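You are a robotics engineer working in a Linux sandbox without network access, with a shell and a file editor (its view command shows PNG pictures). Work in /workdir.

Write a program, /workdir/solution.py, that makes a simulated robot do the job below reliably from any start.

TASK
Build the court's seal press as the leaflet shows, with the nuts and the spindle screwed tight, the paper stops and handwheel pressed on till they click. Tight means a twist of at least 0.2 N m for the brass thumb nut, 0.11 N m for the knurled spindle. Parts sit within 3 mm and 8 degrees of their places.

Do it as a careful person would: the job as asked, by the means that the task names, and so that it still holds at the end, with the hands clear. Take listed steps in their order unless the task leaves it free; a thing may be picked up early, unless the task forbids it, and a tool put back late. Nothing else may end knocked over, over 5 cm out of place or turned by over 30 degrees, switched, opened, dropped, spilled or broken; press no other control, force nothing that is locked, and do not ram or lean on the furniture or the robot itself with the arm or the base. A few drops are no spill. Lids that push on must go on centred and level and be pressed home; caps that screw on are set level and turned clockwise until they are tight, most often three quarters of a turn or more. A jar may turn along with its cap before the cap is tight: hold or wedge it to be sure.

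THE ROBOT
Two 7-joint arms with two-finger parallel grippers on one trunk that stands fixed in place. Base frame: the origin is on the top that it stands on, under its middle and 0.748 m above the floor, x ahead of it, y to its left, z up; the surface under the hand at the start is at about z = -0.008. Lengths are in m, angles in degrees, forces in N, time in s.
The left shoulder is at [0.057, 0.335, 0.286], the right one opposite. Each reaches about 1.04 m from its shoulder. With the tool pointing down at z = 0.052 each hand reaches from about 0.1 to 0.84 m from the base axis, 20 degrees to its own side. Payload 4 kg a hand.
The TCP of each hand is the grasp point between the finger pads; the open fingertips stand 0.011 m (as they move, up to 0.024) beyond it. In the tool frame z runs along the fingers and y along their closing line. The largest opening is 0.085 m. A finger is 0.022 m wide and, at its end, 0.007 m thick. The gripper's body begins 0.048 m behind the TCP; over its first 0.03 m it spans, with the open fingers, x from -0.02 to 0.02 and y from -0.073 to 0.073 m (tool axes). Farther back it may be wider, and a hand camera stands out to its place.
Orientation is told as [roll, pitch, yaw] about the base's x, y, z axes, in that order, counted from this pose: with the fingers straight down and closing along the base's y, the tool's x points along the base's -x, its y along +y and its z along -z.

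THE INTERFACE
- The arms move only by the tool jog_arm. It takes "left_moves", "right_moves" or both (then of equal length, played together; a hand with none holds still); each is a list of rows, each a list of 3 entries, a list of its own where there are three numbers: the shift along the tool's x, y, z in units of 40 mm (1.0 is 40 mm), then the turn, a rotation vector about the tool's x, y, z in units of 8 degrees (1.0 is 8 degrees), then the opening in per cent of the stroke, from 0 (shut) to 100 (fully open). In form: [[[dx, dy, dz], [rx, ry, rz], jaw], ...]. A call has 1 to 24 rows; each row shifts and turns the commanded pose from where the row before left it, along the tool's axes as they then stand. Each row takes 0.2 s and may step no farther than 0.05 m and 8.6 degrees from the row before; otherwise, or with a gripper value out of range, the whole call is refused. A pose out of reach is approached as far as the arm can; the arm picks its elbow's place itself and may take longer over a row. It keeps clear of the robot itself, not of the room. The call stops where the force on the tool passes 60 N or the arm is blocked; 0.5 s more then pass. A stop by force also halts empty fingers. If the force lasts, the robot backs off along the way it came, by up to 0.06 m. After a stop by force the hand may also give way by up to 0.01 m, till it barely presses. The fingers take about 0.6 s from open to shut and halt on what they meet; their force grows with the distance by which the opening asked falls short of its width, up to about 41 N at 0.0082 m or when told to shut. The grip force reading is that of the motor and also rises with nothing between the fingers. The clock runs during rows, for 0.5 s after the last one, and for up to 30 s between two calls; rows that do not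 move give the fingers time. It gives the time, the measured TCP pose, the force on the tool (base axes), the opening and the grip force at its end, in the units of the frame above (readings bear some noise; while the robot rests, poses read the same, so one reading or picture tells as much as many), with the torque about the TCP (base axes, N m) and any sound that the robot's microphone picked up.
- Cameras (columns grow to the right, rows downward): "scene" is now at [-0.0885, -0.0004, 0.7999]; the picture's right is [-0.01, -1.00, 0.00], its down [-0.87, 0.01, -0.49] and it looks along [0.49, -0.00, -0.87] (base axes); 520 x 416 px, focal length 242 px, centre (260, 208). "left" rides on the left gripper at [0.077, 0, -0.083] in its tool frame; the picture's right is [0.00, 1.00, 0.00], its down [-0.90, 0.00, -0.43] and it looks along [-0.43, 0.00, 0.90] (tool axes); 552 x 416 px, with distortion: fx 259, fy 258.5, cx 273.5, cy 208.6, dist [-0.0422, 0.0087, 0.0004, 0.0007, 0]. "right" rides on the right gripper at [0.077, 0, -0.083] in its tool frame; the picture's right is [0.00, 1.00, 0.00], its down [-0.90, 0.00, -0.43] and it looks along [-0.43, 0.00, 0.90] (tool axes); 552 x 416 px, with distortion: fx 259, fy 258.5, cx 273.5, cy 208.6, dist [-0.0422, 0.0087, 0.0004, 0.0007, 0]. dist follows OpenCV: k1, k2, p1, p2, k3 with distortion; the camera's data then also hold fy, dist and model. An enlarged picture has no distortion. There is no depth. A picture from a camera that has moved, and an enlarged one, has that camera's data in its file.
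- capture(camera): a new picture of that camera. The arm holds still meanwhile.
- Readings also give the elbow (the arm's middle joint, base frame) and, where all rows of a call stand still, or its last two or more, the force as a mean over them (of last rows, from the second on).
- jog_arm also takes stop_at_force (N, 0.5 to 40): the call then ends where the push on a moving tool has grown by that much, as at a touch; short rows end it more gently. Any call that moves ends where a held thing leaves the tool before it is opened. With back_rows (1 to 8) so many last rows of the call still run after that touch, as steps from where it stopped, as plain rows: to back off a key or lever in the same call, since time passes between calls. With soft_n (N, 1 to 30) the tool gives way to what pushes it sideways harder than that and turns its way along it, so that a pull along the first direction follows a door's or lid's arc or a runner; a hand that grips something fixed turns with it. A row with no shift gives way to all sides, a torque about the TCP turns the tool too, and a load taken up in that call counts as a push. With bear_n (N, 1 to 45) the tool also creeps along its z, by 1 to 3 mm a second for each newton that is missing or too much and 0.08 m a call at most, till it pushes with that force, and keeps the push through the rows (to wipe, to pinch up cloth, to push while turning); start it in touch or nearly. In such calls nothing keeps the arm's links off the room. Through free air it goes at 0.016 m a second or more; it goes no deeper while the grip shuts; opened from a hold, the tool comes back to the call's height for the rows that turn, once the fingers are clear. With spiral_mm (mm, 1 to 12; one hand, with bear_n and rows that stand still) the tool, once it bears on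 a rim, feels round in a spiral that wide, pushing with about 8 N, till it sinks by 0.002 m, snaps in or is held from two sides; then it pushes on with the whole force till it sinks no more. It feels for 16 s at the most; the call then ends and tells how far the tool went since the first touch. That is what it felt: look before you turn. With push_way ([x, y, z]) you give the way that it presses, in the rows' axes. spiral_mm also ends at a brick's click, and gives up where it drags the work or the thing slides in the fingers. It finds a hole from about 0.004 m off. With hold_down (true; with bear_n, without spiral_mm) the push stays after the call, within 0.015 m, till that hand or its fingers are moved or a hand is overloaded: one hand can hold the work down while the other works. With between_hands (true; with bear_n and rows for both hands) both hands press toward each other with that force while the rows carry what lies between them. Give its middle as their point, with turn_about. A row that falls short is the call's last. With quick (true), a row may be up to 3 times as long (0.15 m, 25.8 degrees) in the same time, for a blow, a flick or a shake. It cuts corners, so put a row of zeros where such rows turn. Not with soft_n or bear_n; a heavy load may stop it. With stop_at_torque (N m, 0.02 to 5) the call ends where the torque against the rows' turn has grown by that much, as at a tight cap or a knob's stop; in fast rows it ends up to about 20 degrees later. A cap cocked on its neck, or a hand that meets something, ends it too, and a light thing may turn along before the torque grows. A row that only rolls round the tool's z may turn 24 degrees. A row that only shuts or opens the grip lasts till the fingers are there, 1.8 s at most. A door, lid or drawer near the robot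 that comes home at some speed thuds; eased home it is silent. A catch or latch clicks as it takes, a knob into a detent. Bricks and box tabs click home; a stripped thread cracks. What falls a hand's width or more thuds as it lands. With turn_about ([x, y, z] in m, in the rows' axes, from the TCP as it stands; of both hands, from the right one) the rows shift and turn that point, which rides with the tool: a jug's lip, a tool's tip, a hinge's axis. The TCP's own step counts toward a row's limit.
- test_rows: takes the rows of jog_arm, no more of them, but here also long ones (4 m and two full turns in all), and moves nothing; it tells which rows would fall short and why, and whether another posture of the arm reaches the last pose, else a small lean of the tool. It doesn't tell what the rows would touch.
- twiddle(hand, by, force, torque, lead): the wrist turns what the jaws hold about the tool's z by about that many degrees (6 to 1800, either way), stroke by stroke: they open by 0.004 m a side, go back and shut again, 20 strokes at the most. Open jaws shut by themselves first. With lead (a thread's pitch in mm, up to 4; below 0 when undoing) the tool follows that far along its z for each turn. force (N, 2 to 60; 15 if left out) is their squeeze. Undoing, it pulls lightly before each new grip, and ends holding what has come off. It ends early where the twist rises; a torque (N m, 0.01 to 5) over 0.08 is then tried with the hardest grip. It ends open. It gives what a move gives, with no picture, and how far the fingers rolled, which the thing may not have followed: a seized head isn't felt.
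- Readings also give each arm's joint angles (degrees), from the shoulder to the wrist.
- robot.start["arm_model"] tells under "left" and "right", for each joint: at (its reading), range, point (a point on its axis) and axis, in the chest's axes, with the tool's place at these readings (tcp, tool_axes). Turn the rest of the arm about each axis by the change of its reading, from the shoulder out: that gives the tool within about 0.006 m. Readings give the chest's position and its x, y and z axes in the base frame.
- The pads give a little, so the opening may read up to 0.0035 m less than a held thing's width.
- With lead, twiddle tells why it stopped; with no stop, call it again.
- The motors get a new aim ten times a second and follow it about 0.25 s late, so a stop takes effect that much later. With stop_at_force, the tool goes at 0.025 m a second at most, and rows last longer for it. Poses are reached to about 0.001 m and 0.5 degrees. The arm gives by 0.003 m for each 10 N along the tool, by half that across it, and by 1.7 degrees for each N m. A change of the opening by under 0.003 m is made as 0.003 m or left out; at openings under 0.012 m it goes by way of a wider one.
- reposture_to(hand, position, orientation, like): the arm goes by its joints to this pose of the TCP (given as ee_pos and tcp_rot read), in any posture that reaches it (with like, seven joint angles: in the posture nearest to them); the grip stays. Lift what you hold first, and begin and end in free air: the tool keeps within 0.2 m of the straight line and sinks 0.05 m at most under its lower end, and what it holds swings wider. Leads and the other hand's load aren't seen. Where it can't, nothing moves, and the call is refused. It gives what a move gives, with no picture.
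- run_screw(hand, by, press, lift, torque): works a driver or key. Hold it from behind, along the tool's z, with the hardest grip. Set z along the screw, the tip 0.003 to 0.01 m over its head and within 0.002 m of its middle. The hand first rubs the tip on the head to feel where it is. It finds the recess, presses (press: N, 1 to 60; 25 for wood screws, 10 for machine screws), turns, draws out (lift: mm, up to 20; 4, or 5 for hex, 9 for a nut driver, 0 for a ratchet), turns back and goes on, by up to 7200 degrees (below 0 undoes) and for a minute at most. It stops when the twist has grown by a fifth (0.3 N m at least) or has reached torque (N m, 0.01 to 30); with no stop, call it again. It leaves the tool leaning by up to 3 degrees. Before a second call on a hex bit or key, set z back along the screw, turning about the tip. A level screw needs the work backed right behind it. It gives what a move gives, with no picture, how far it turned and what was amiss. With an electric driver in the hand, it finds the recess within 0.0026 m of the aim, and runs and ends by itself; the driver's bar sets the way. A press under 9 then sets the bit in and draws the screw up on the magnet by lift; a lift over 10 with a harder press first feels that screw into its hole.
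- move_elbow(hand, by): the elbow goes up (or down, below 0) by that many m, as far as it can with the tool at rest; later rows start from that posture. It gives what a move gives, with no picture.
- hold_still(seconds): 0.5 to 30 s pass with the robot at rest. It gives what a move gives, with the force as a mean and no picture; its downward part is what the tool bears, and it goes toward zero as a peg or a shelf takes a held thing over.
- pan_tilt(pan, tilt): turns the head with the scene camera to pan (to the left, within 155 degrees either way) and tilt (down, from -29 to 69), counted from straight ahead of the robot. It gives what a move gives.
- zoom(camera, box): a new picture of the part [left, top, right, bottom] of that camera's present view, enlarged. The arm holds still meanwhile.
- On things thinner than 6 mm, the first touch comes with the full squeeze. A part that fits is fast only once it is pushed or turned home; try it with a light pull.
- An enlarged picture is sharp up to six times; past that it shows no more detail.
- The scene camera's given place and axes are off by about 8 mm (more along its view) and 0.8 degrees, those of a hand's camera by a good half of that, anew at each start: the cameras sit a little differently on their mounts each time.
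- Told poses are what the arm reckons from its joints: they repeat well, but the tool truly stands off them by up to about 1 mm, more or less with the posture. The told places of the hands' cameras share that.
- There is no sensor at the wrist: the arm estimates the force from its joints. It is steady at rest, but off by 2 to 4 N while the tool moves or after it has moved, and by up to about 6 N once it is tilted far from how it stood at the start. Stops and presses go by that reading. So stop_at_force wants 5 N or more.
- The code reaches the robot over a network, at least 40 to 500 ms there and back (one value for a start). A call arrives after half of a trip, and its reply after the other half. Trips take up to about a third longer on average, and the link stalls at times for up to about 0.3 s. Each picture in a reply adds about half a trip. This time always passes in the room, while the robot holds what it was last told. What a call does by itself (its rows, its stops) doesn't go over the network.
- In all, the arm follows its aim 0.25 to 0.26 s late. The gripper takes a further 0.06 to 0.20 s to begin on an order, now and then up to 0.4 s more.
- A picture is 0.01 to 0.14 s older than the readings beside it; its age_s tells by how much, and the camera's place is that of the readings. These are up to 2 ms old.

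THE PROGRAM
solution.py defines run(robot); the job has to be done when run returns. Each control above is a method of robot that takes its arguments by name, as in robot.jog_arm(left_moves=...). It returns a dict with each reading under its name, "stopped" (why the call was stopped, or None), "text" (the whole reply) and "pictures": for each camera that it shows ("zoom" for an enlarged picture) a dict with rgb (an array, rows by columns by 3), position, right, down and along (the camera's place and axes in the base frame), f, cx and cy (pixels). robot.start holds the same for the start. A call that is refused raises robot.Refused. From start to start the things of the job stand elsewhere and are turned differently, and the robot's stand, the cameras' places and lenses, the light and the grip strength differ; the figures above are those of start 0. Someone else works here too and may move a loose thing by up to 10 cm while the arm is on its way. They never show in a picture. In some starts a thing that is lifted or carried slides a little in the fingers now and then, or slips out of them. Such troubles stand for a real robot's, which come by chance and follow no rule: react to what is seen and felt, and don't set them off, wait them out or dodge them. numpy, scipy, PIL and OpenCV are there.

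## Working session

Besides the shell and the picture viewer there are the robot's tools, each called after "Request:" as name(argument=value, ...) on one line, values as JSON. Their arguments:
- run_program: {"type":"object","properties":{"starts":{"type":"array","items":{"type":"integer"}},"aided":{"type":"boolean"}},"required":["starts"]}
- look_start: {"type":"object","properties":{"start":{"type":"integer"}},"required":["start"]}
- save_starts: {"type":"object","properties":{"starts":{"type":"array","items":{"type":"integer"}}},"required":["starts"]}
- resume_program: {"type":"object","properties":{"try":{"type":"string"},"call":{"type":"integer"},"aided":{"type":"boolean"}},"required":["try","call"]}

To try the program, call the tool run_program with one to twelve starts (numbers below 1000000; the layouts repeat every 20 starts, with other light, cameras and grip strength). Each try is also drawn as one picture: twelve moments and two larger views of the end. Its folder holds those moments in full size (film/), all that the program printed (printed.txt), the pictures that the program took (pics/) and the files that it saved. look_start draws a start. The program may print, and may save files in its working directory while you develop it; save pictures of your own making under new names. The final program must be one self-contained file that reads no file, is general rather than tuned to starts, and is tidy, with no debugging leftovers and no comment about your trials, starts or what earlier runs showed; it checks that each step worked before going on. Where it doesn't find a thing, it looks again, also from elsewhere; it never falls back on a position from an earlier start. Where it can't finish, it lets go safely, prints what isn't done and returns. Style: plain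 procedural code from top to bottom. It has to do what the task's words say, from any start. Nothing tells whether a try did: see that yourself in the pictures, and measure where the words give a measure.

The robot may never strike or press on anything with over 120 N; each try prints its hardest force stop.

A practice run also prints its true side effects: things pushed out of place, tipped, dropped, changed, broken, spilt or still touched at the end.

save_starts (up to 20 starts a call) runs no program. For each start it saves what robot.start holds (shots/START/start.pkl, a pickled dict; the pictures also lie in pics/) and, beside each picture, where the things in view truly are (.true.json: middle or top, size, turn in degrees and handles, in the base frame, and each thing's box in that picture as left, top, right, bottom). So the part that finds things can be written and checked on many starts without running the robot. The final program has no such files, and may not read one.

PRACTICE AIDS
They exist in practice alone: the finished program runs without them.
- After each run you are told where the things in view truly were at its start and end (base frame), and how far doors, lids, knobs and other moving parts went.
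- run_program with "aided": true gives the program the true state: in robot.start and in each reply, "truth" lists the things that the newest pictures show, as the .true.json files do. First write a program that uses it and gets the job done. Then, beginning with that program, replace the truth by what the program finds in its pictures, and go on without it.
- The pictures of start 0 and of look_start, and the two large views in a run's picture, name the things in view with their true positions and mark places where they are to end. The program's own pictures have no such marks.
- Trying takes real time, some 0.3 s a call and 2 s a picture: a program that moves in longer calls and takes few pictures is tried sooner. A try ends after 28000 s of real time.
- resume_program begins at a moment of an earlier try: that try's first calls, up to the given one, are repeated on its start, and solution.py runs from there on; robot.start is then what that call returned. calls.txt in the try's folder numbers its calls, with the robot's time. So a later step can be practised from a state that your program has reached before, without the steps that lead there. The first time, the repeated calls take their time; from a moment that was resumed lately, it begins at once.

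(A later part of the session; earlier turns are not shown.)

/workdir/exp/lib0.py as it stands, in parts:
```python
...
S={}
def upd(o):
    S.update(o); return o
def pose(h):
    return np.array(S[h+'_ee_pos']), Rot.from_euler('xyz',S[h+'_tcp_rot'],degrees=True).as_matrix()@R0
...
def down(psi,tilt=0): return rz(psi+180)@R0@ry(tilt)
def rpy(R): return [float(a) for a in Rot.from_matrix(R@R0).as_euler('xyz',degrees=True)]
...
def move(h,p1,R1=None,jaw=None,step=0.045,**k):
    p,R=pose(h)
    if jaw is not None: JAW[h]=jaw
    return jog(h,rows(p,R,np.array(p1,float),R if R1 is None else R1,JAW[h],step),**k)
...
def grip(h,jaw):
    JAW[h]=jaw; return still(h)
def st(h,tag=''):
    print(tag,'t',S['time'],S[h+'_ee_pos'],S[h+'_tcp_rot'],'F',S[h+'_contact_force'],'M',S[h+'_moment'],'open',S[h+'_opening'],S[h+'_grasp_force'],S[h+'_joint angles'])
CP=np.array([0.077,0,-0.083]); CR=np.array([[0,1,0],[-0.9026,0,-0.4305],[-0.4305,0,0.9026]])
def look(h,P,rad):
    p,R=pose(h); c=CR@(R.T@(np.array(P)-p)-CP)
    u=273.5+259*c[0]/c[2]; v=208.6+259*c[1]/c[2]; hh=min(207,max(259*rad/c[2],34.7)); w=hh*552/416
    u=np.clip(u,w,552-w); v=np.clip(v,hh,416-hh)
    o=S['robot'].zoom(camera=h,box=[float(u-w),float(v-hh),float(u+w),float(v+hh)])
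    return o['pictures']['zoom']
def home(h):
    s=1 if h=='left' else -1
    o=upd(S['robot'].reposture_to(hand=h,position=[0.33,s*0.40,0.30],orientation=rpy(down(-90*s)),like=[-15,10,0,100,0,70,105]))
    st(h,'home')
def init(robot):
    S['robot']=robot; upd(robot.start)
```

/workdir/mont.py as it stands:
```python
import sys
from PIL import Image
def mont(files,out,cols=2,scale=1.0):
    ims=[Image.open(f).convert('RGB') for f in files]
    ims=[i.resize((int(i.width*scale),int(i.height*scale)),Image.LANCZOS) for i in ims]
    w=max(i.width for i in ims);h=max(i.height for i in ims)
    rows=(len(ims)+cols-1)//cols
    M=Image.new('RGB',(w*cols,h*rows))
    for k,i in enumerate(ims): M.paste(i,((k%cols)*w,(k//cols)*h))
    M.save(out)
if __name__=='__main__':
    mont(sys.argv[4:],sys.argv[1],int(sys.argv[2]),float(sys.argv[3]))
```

Request:
run_program(starts=[3])

```text
start 3: the program ran to its end; ended at 57 s after 47 calls; force stops 0; side effects: none; picture: runs/005_start3/film.png
truly, at the start (base frame, m): red counter die middle [0.381, 0.006, 0.007], turned 15.0 degrees; brass seal die middle [0.215, -0.136, 0.024], turned -89.0 degrees; steel guide bar middle [0.377, 0.218, 0.013], turned -89.0 degrees; green bridge middle [0.386, -0.162, 0.017], turned -89.0 degrees; long black pillar middle [0.328, 0.288, 0.019], turned 75.0 degrees; short brass pillar middle [0.27, 0.189, 0.013], turned 89.0 degrees; long black pillar middle [0.391, -0.286, 0.019], turned 140.0 degrees; short brass pillar middle [0.185, -0.293, 0.013], turned -34.0 degrees; brass thumb nut middle [0.25, 0.345, 0.008], turned -177.0 degrees; white paper stop middle [0.268, 0.308, 0.008], turned -71.0 degrees; brass thumb nut middle [0.275, -0.294, 0.008],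 turned 40.0 degrees; white paper stop middle [0.338, -0.205, 0.008], turned 56.0 degrees; knurled spindle middle [0.326, 0.135, 0.014], turned -64.0 degrees; black handwheel middle [0.3, -0.119, 0.009], turned -89.0 degrees; seal press leaflet middle [0.531, 0.032, 0.124], turned -89.0 degrees; seal press base middle [0.276, 0.026, 0.055], turned -89.0 degrees
truly, at the end (base frame, m): red counter die middle [0.381, 0.006, 0.007], turned 15.0 degrees; brass seal die middle [0.215, -0.136, 0.024], turned -89.0 degrees; steel guide bar middle [0.377, 0.218, 0.013], turned -89.0 degrees; green bridge middle [0.386, -0.162, 0.017], turned -89.0 degrees; long black pillar middle [0.328, 0.288, 0.019], turned 75.0 degrees; short brass pillar middle [0.27, 0.189, 0.013], turned 89.0 degrees; long black pillar middle [0.391, -0.286, 0.019], turned 140.0 degrees; short brass pillar middle [0.185, -0.293, 0.013], turned -34.0 degrees; brass thumb nut middle [0.25, 0.345, 0.008], turned -177.0 degrees; white paper stop middle [0.268, 0.308, 0.008], turned -71.0 degrees; brass thumb nut middle [0.275, -0.294, 0.008], turned 40.0 degrees; white paper stop middle [0.338, -0.205, 0.008], turned 56.0 degrees; knurled spindle middle [0.326, 0.135, 0.014], turned -64.0 degrees; black handwheel middle [0.3, -0.119, 0.009], turned -89.0 degrees; seal press base middle [0.276, 0.026, 0.055], turned -89.0 degrees; seal press board middle [0.291, 0.026, 0.009], turned -89.0 degrees
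.0 [31.1, 28.5, -36.1, 108.2, 21.3, 50.2, 12.1]
real 1.7726237773895264 1.220613956451416
-180 t 13.6 [0.2458, 0.0263, 0.1471] [-0.3, -0.2, -0.1] F [-1.0, -0.8, 1.0] M [0.03, -0.3, -0.03] open 0.0852 0.1 [14.4, 33.9, -63.3, 115.8, 38.3, 53.8, 82.1]
real 1.8168342113494873 1.4534947872161865
-90 t 17.8 [0.2768, -0.0041, 0.1471] [0.4, -0.1, 90.2] F [-1.8, 1.3, -0.6] M [-0.37, -0.23, -0.07] open 0.0852 0.1 [30.9, 28.6, -36.1, 108.3, 21.2, 50.1, 12.3]
real 1.8440148830413818 1.1661510467529297
0 t 22.2 [0.3051, 0.0262, 0.1472] [0.2, 0.0, 179.7] F [-1.0, -0.3, -0.5] M [0.04, -0.3, -0.1] open 0.0852 0.1 [42.0, 23.4, -11.8, 110.7, 6.2, 46.4, -56.8]
real 1.8616654872894287 1.1236963272094727
90 t 26.4 [0.2766, 0.0564, 0.1464] [0.2, -0.1, -89.7] F [-0.5, -0.9, -1.6] M [-0.2, -0.28, -0.11] open 0.0852 0.1 [60.1, 18.3, 10.8, 118.7, -4.7, 43.2, -136.7]
real 1.7212495803833008 1.130868911743164
[[ 0.      1.      0.    ]
 [ 0.4305 -0.      0.9026]
 [ 0.9026  0.     -0.4305]]
 t 33.1 [0.3003, -0.2083, 0.1759] [0.7, 64.8, -89.7] F [4.3, 1.0, 0.9] M [0.0, 0.55, 0.61] open 0.0852 0.1 [-44.9, 38.6, -14.9, 136.7, -51.6, 60.5, 169.1]
 t 34.2 [0.2999, 0.1003, 0.1996] [-0.3, 0.0, -179.9] F [-0.9, -0.7, -1.8] M [0.0, -0.12, 0.05] open 0.0852 0.0 [39.4, 11.4, -5.1, 115.6, 1.5, 53.1, -45.4]
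 t 38.4 [0.2999, 0.1001, 0.1999] [0.0, 0.3, 89.5] F [-1.8, 1.2, -1.3] M [-0.2, -0.23, -0.01] open 0.0852 0.0 [26.3, 12.2, -20.2, 115.5, 4.9, 52.9, 41.5]
100 t 40.6 [0.2998, 0.1, 0.1999] [0.1, 0.3, 89.7] F [-1.8, 1.3, -1.3] M [-0.21, -0.23, -0.01] open 0.0852 0.0 [26.3, 12.2, -20.1, 115.5, 4.9, 52.9, 41.4]
60 t 43.2 [0.2998, 0.1, 0.1999] [0.1, 0.3, 89.7] F [-1.8, 1.3, -1.2] M [-0.22, -0.24, -0.01] open 0.0512 0.0 [26.3, 12.2, -20.1, 115.5, 4.9, 52.9, 41.4]
45 t 45.7 [0.2998, 0.1, 0.1999] [0.1, 0.3, 89.7] F [-1.8, 1.3, -1.2] M [-0.22, -0.23, 0.0] open 0.0384 0.0 [26.3, 12.2, -20.1, 115.5, 4.9, 52.9, 41.4]
30 t 48.1 [0.2998, 0.1, 0.1999] [0.1, 0.3, 89.7] F [-1.7, 1.4, -1.2] M [-0.22, -0.22, 0.0] open 0.0252 0.1 [26.3, 12.2, -20.1, 115.5, 4.9, 52.9, 41.4]
22 t 50.5 [0.2998, 0.1, 0.1999] [0.1, 0.3, 89.7] F [-1.7, 1.3, -1.3] M [-0.22, -0.22, 0.0] open 0.0184 0.0 [26.3, 12.2, -20.1, 115.5, 4.9, 52.9, 41.4]
15 t 52.8 [0.2998, 0.1, 0.1999] [0.1, 0.3, 89.7] F [-1.7, 1.3, -1.3] M [-0.2, -0.22, -0.01] open 0.0124 0.1 [26.3, 12.2, -20.1, 115.5, 4.9, 52.9, 41.4]
0 t 55.3 [0.2998, 0.1, 0.1999] [0.1, 0.3, 89.7] F [-1.7, 1.4, -1.3] M [-0.22, -0.22, 0.0] open 0.0 34.2 [26.3, 12.2, -20.1, 115.5, 4.9, 52.9, 41.4]
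```

```bash
cd /workdir && head -32 runs/005_start3/printed.txt | cut -c1-900; ls runs/005_start3/pics/*.png | xargs -n1 basename | tr '\n' ' '; F=($(ls runs/005_start3/pics/*zoom.png)); python3 mont.py v/a.png 3 1.1 ${F[@]:0:6}; python3 mont.py v/b.png 3 1.1 ${F[@]:8:5} ${F[17]}
```

```text
home t 2.6 [0.3294, 0.4001, 0.3004] [-0.2, -0.2, 90.1] F [-0.8, -0.6, -2.4] M [-0.04, -0.39, -0.12] open 0.0852 0.1 [-29.6, -2.7, -14.1, 110.4, -0.6, 71.9, 105.7]
home t 5.9 [0.3304, -0.3999, 0.2999] [-0.2, -0.1, -90.0] F [0.2, 1.9, -0.7] M [-0.37, 0.06, 0.12] open 0.0852 0.0 [-32.5, -2.3, -16.9, 110.1, -0.6, 72.2, 105.7]
time: 5.9
left_ee_pos: [0.3298, 0.4001, 0.3002]
left_tcp_rot: [-0.2, -0.2, 89.9]
left_contact_force: [-0.2, -0.1, -1.8]
left_moment: [-0.04, -0.32, -0.1]
left_opening: 0.0852
left_grasp_force: 0.0
left_joint angles: [-29.6, -2.6, -14.1, 110.4, -0.5, 72.0, 105.7]
left_elbow: [0.0391, 0.3251, 0.7061]
right_ee_pos: [0.3304, -0.3999, 0.2999]
right_tcp_rot: [-0.2, -0.1, -90.0]
right_contact_force: [0.2, 1.9, -0.7]
right_moment: [-0.37, 0.06, 0.12]
right_opening: 0.0852
right_grasp_force: 0.0
right_joint angles: [-32.5, -2.3, -16.9, 110.1, -0.6, 72.2, 105.7]
right_elbow: [0.0409, -0.3251, 0.7062]
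chest position: [0.0001, 0.0001, 0.2855]
chest axes: [[1.0, 0.0, 0.0], [0.0, 1.0, 0.0], [0.0, 0.0, 1.0]]
head pan, tilt: [6.5, 60.4]
real 3.35530686378479
{'stopped': None, 'text': 'left hand would fall short: row 3 (row 3: joint 6, 7 at its end (1 is at the shoulder); short by 0.001 m and 10.0 degrees; another posture of the arm reaches the last pose)', 'left hand would fall short': 'row 3 (row 3: joint 6, 7 at its end (1 is at the shoulder); short by 0.001 m and 10.0 degrees; another posture of the arm reaches the last pose)', 'pictures': {}}
-90 t 9.3 [0.2761, -0.0051, 0.1482] [0.2, 0.0, 90.0] F [-1.2, 1.2, -1.7] M [-0.5, -0.16, -0.17] open 0.0852 0.0 [31.1, 28.5, -36.1, 108.2, 21.3, 50.2, 12.1]
real 1.7726237773895264 1.220613956451416
-180 t 13.6 [0.2458, 0.0263, 0.1471] [-0.3, -0.2, -0.1] F [-1.0, -0.8, 1.0] M [0.03, -0.3, -0.03] open 0.0852 0.1 [14.4, 33.9, -63.3, 115.8, 38.3, 53.8, 82.1]
real 1.8168342113494873 1.4534947872161865
-90 t 17.8 [0.2768, -0.0041, 0.1471] [0.4, -0.1, 90.2] F [-1.8, 1.3, -0.6] M [-0.37, -0.23, -0.07] open 0.0852 0.1 [30.9, 28.6, -36.1, 108.3, 21.2, 50.1, 12.3]
real 1.8440148830413818 1.1661510467529297
0 t 22.2 [0.3051, 0.0262, 0.1472] [0.2, 0.0, 179.7] F [-1.0, -0.3, -0.5] M [0.04, -0.3, -0.1] open 0.0852 0.1 [42.0, 23.4, -11.8, 110.7, 6.2, 46.4, -56.8]
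real 1.8616654872894287 1.1236963272094727
000_left.png 000_right.png 000_scene.png 006_zoom.png 007_zoom.png 010_zoom.png 011_zoom.png 013_zoom.png 014_zoom.png 017_zoom.png 018_zoom.png 021_zoom.png 022_zoom.png 027_zoom.png 028_zoom.png 031_zoom.png 032_zoom.png 034_zoom.png 035_left.png 037_zoom.png 039_left.png 041_zoom.png 042_left.png 044_zoom.png 045_left.png 048_zoom.png 049_left.png 051_zoom.png 052_left.png 055_zoom.png 056_left.png 
```

View /workdir/v/a.png

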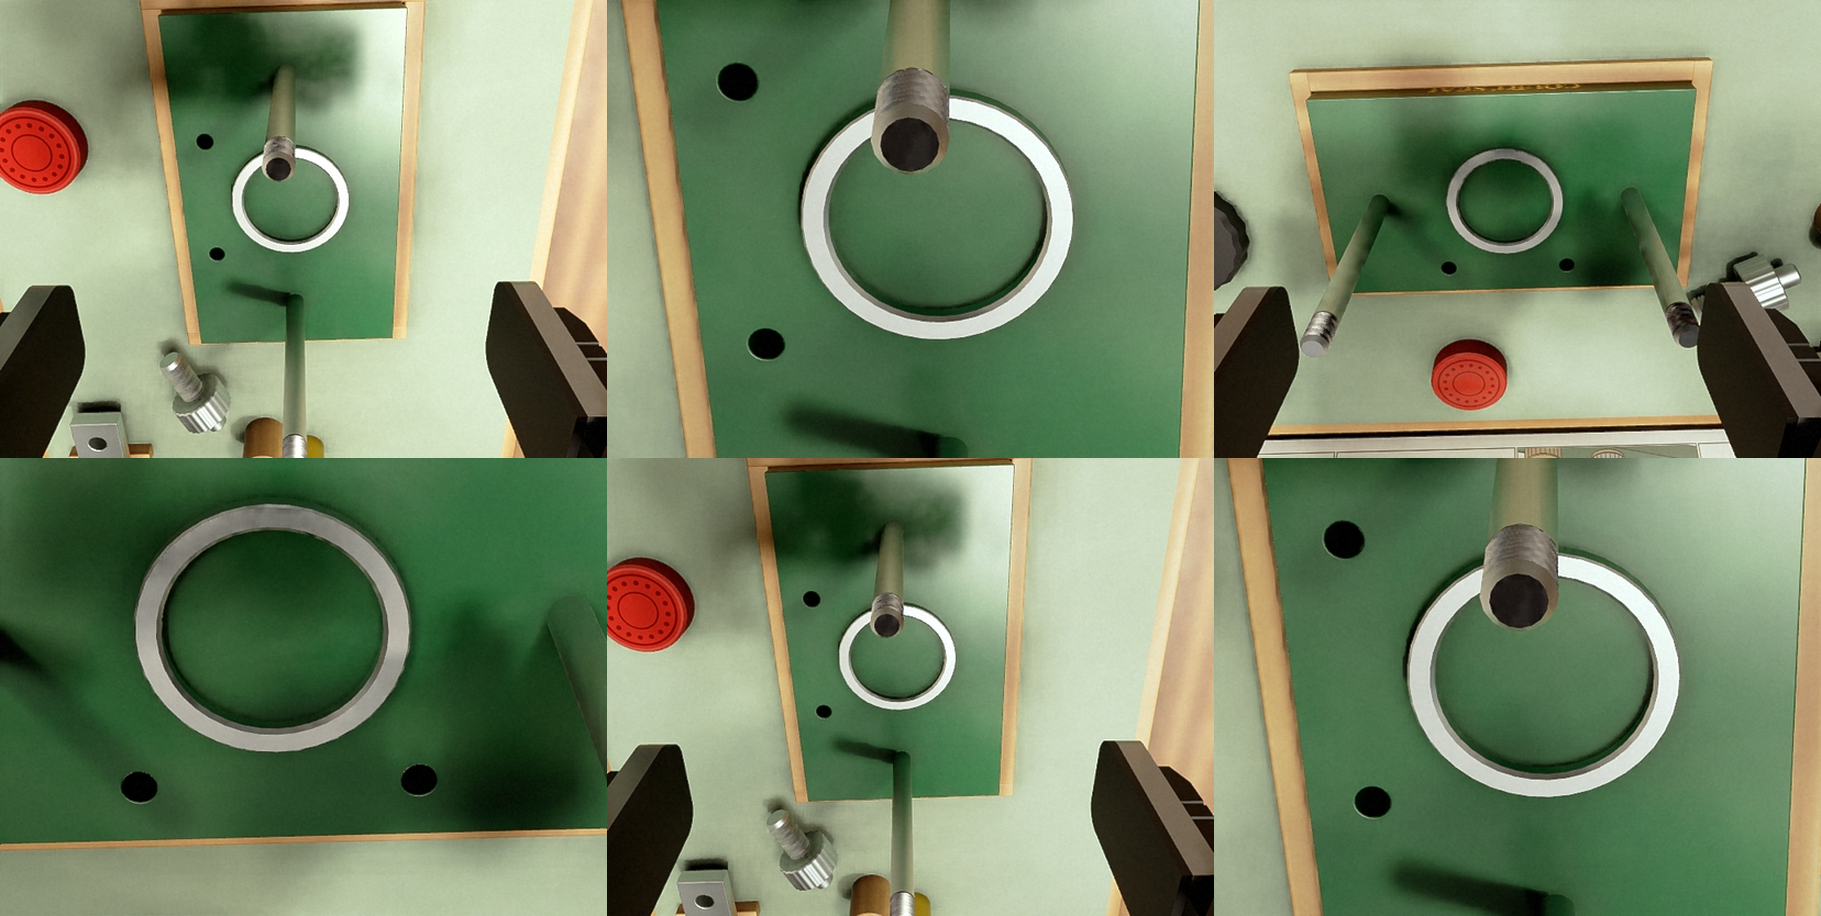

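View /workdir/v/b.png

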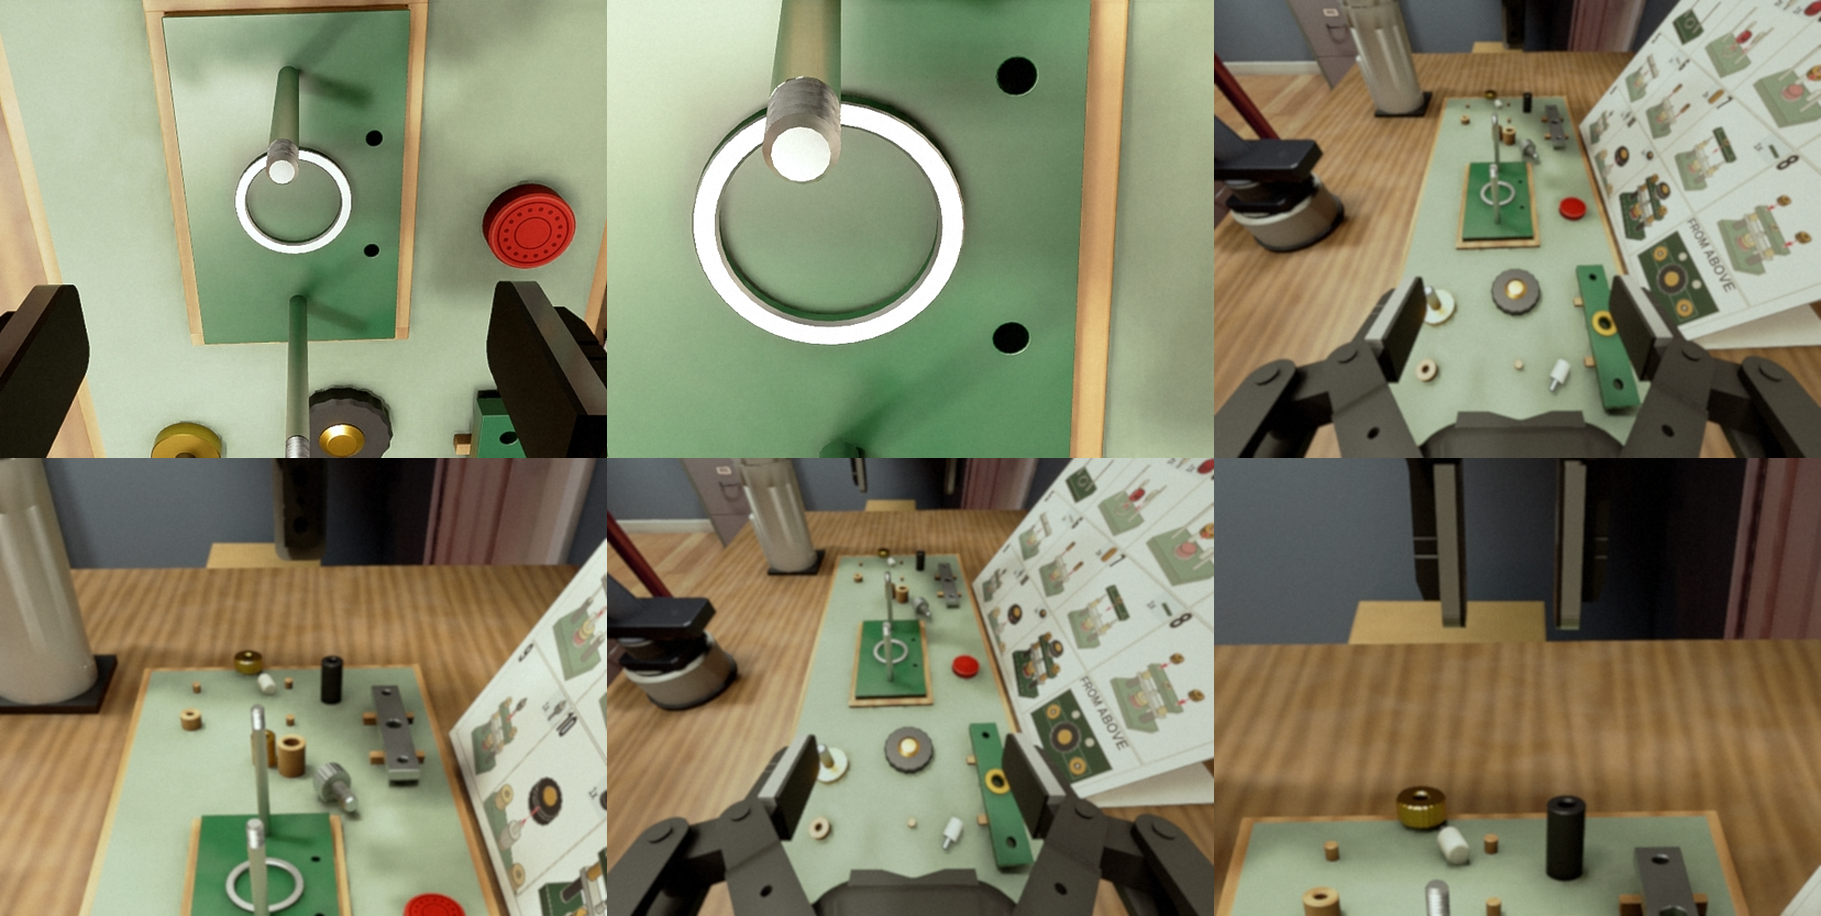

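```bash
cd /workdir && cat > exp/e3.py <<'EOF'
LOG=[]
def shot(h,P,rad,tag):
    pic=look(h,P,rad); LOG.append(dict(tag=tag,hand=h,pic=pic,pose=pose(h),other=pose('left' if h=='right' else 'right'),open=S[h+'_opening'],lopen=S['left_opening'],q=S[h+'_joint angles']))
def run(robot):
    init(robot)
    home('left'); home('right')
    B=np.array([0.276,0.026,0.017])
    parts={'left':[('red',[0.381,0.006,0.007],.025),('spindle',[0.326,0.135,0.014],.03),('bar',[0.377,0.218,0.013],.07),('black',[0.328,0.288,0.019],.025),('stop',[0.268,0.308,0.008],.02),('nut',[0.25,0.345,0.008],.02),('brass',[0.28,0.18,0.013],.035)],
           'right':[('wheel',[0.3,-0.119,0.009],.035),('die',[0.215,-0.136,0.024],.035),('bridge',[0.386,-0.162,0.017],.07),('stop2',[0.338,-0.205,0.008],.02),('brass2',[0.185,-0.293,0.013],.02),('socket',[0.215,-0.2,0.005],.02)]}
    for h,s in (('left',1),('right',-1)):
        for psi,tilt,d in ((-90,0,.13),(-180,0,.13),(-180,0,.25),(-180,30,.15),(-180,-20,.15),(-135,0,.13),(-45,0,.13),(0,0,.13),(0,30,.15),(0,-15,.17),(45,0,.13),(-90,0,.2)):
            R=down(psi*s,tilt)
            move(h,B-R[:,2]*d-R[:,0]*0.02,R); st(h,psi)
            shot(h,B+[0,0,0.02],0.085,'base'); shot(h,B+[0.01,0,0.0],0.04,'ring')
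        for name,P,rad in parts[h]:
            for psi in (-180,-90):
                R=down(psi*s); P=np.array(P)
                p=P-R[:,0]*0.01; 
                move(h,[p[0],p[1],0.14],R); move(h,[p[0],p[1],0.07 if name not in('red','wheel','spindle') else 0.125],R)
                shot(h,P,rad,name)
                move(h,[p[0],p[1],0.14],R)
        move(h,[0.3,0.3*s,0.25],down(-90*s))
    W=np.array([[0,0,-1.],[-1,0,0],[0,1,0]]); Rr=W.T@CR
    Rr=Rot.from_matrix(Rr).as_matrix()
    upd(robot.reposture_to(hand='right',position=[float(x) for x in np.array([0.36,-0.15,0.36])-Rr@CP],orientation=rpy(Rr))); st('right')
    for psi in (0,-90):
        move('left',[0.36,0.25,0.28],down(psi)); st('left')
        shot('right',[0.36,0.25,0.40],0.14,'side')
        shot('right',[0.36,0.25,0.33],0.09,'side')
    for j in (100,70,50,30,15,0):
        grip('left',j); st('left',j)
        shot('right',[0.36,0.25,0.31],0.08,'front')
    move('left',[0.36,0.05,0.38],down(0)); shot('right',[0.36,0.05,0.38],0.035,'tip')
    pickle.dump(LOG,open('log.pkl','wb'))
EOF
cat exp/lib0.py exp/e3.py > solution.py
```

```text
(no output)
```

Request:
run_program(starts=[3])

```text
start 3: the program crashed; ended at 261 s after 181 calls; force stops 0; side effects: none; picture: runs/006_start3/film.png
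truly, at the start (base frame, m): red counter die middle [0.381, 0.006, 0.007], turned 15.0 degrees; brass seal die middle [0.215, -0.136, 0.024], turned -89.0 degrees; steel guide bar middle [0.377, 0.218, 0.013], turned -89.0 degrees; green bridge middle [0.386, -0.162, 0.017], turned -89.0 degrees; long black pillar middle [0.328, 0.288, 0.019], turned 75.0 degrees; short brass pillar middle [0.27, 0.189, 0.013], turned 89.0 degrees; long black pillar middle [0.391, -0.286, 0.019], turned 140.0 degrees; short brass pillar middle [0.185, -0.293, 0.013], turned -34.0 degrees; brass thumb nut middle [0.25, 0.345, 0.008], turned -177.0 degrees; white paper stop middle [0.268, 0.308, 0.008], turned -71.0 degrees; brass thumb nut middle [0.275, -0.294, 0.008], turned 40.0 degrees; white paper stop middle [0.338, -0.205, 0.008], turned 56.0 degrees; knurled spindle middle [0.326, 0.135, 0.014], turned -64.0 degrees; black handwheel middle [0.3, -0.119, 0.009], turned -89.0 degrees; seal press leaflet middle [0.531, 0.032, 0.124], turned -89.0 degrees; seal press base middle [0.276, 0.026, 0.055], turned -89.0 degrees
truly, at the end (base frame, m): red counter die middle [0.381, 0.006, 0.007], turned 15.0 degrees; brass seal die middle [0.215, -0.136, 0.024], turned -89.0 degrees; steel guide bar middle [0.377, 0.218, 0.013], turned -89.0 degrees; green bridge middle [0.386, -0.162, 0.017], turned -89.0 degrees; long black pillar middle [0.328, 0.288, 0.019], turned 75.0 degrees; short brass pillar middle [0.27, 0.189, 0.013], turned 89.0 degrees; long black pillar middle [0.391, -0.286, 0.019], turned 140.0 degrees; short brass pillar middle [0.185, -0.293, 0.013], turned -34.0 degrees; brass thumb nut middle [0.25, 0.345, 0.008], turned -177.0 degrees; white paper stop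 middle [0.268, 0.308, 0.008], turned -71.0 degrees; brass thumb nut middle [0.275, -0.294, 0.008], turned 40.0 degrees; white paper stop middle [0.338, -0.205, 0.008], turned 56.0 degrees; knurled spindle middle [0.326, 0.135, 0.014], turned -64.0 degrees; black handwheel middle [0.3, -0.119, 0.009], turned -89.0 degrees; seal press base middle [0.276, 0.026, 0.055], turned -89.0 degrees; seal press board middle [0.291, 0.026, 0.009], turned -89.0 degrees
[-0.1, -0.1, -0.2] F [-2.0, 2.1, 0.2] M [-0.4, -0.28, 0.16] open 0.0852 0.0 [18.9, 41.5, -60.3, 102.7, 41.3, 61.1, 85.2]
-180 t 150.3 [0.2945, 0.0265, 0.2666] [0.2, -0.4, 0.3] F [-0.1, 2.0, -0.9] M [-0.23, 0.02, 0.22] open 0.0852 0.1 [14.5, 33.6, -68.9, 90.9, 32.3, 77.6, 93.1]
-180 t 153.1 [0.3678, 0.0255, 0.1361] [-0.2, 30.5, -0.3] F [3.0, 1.2, -1.9] M [-0.13, 0.48, -0.06] open 0.0852 0.0 [11.1, 64.4, -63.4, 70.9, 27.3, 87.1, 112.5]
-180 t 156.5 [0.244, 0.0256, 0.1651] [0.0, -20.3, 0.2] F [1.6, 0.2, -1.3] M [0.08, 0.18, 0.15] open 0.0852 0.0 [39.9, 30.1, -52.7, 114.4, 53.3, 59.6, 57.8]
-135 t 159.8 [0.2898, 0.0119, 0.1465] [-0.3, 0.1, -45.2] F [0.1, 1.9, -0.5] M [-0.31, 0.03, -0.06] open 0.0852 0.1 [22.5, 34.8, -49.7, 105.5, 31.9, 55.0, 48.5]
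-45 t 163.9 [0.262, 0.0117, 0.1461] [0.2, 0.3, -135.0] F [1.3, 0.9, -2.9] M [-0.13, 0.32, -0.07] open 0.0852 0.1 [41.1, 25.9, -25.0, 109.4, 14.8, 47.6, -28.9]
0 t 167.3 [0.2561, 0.0266, 0.1473] [-0.1, -0.1, -180.0] F [-0.4, 2.3, -0.3] M [-0.37, -0.08, 0.13] open 0.0852 0.1 [51.3, 25.3, -13.1, 107.5, 7.3, 47.9, -68.1]
0 t 170.4 [0.1838, 0.0259, 0.1382] [-0.1, 30.1, -179.8] F [0.0, 2.2, -1.8] M [-0.16, -0.19, -0.07] open 0.0852 0.0 [108.4, 25.7, 17.9, 121.0, 35.5, 41.0, -120.3]
0 t 174.5 [0.3009, 0.0254, 0.185] [0.3, -15.1, 179.8] F [0.1, 0.9, -0.8] M [-0.08, 0.1, 0.06] open 0.0852 0.1 [38.1, 31.5, -15.1, 90.9, -4.1, 68.2, -50.0]
45 t 178.5 [0.262, 0.0405, 0.1464] [-0.1, 0.0, 135.0] F [-0.3, 1.8, -0.6] M [-0.22, -0.09, -0.11] open 0.0852 0.0 [61.5, 26.1, 0.4, 105.2, -0.2, 48.5, -106.0]
-90 t 183.9 [0.2759, 0.0055, 0.2185] [0.0, 0.2, -90.1] F [-1.3, 2.1, -0.8] M [-0.35, -0.11, -0.03] open 0.0852 0.0 [32.3, 21.0, -33.0, 101.9, 12.8, 60.7, 20.0]
Traceback (most recent call last):
  File "solution.py", line 75, in run
    upd(robot.reposture_to(hand='right',position=[float(x) for x in np.array([0.36,-0.15,0.36])-Rr@CP],orientation=rpy(Rr))); st('right')
        ~~~~~~~~~~~~~~~~~~^^^^^^^^^^^^^^^^^^^^^^^^^^^^^^^^^^^^^^^^^^^^^^^^^^^^^^^^^^^^^^^^^^^^^^^^^^^^^^^^^^^^^^^^^^^^^^^^^
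Refused: it found no way there; nothing moved
```

```bash
cd /workdir; F=($(ls runs/006_start3/pics/*zoom.png)); echo ${#F[@]}; python3 mont.py v/a.png 4 0.9 ${F[@]:24:14} ${F[@]:62:2}; python3 mont.py v/b.png 4 0.9 ${F[@]:64:10}
```

```text
74
```

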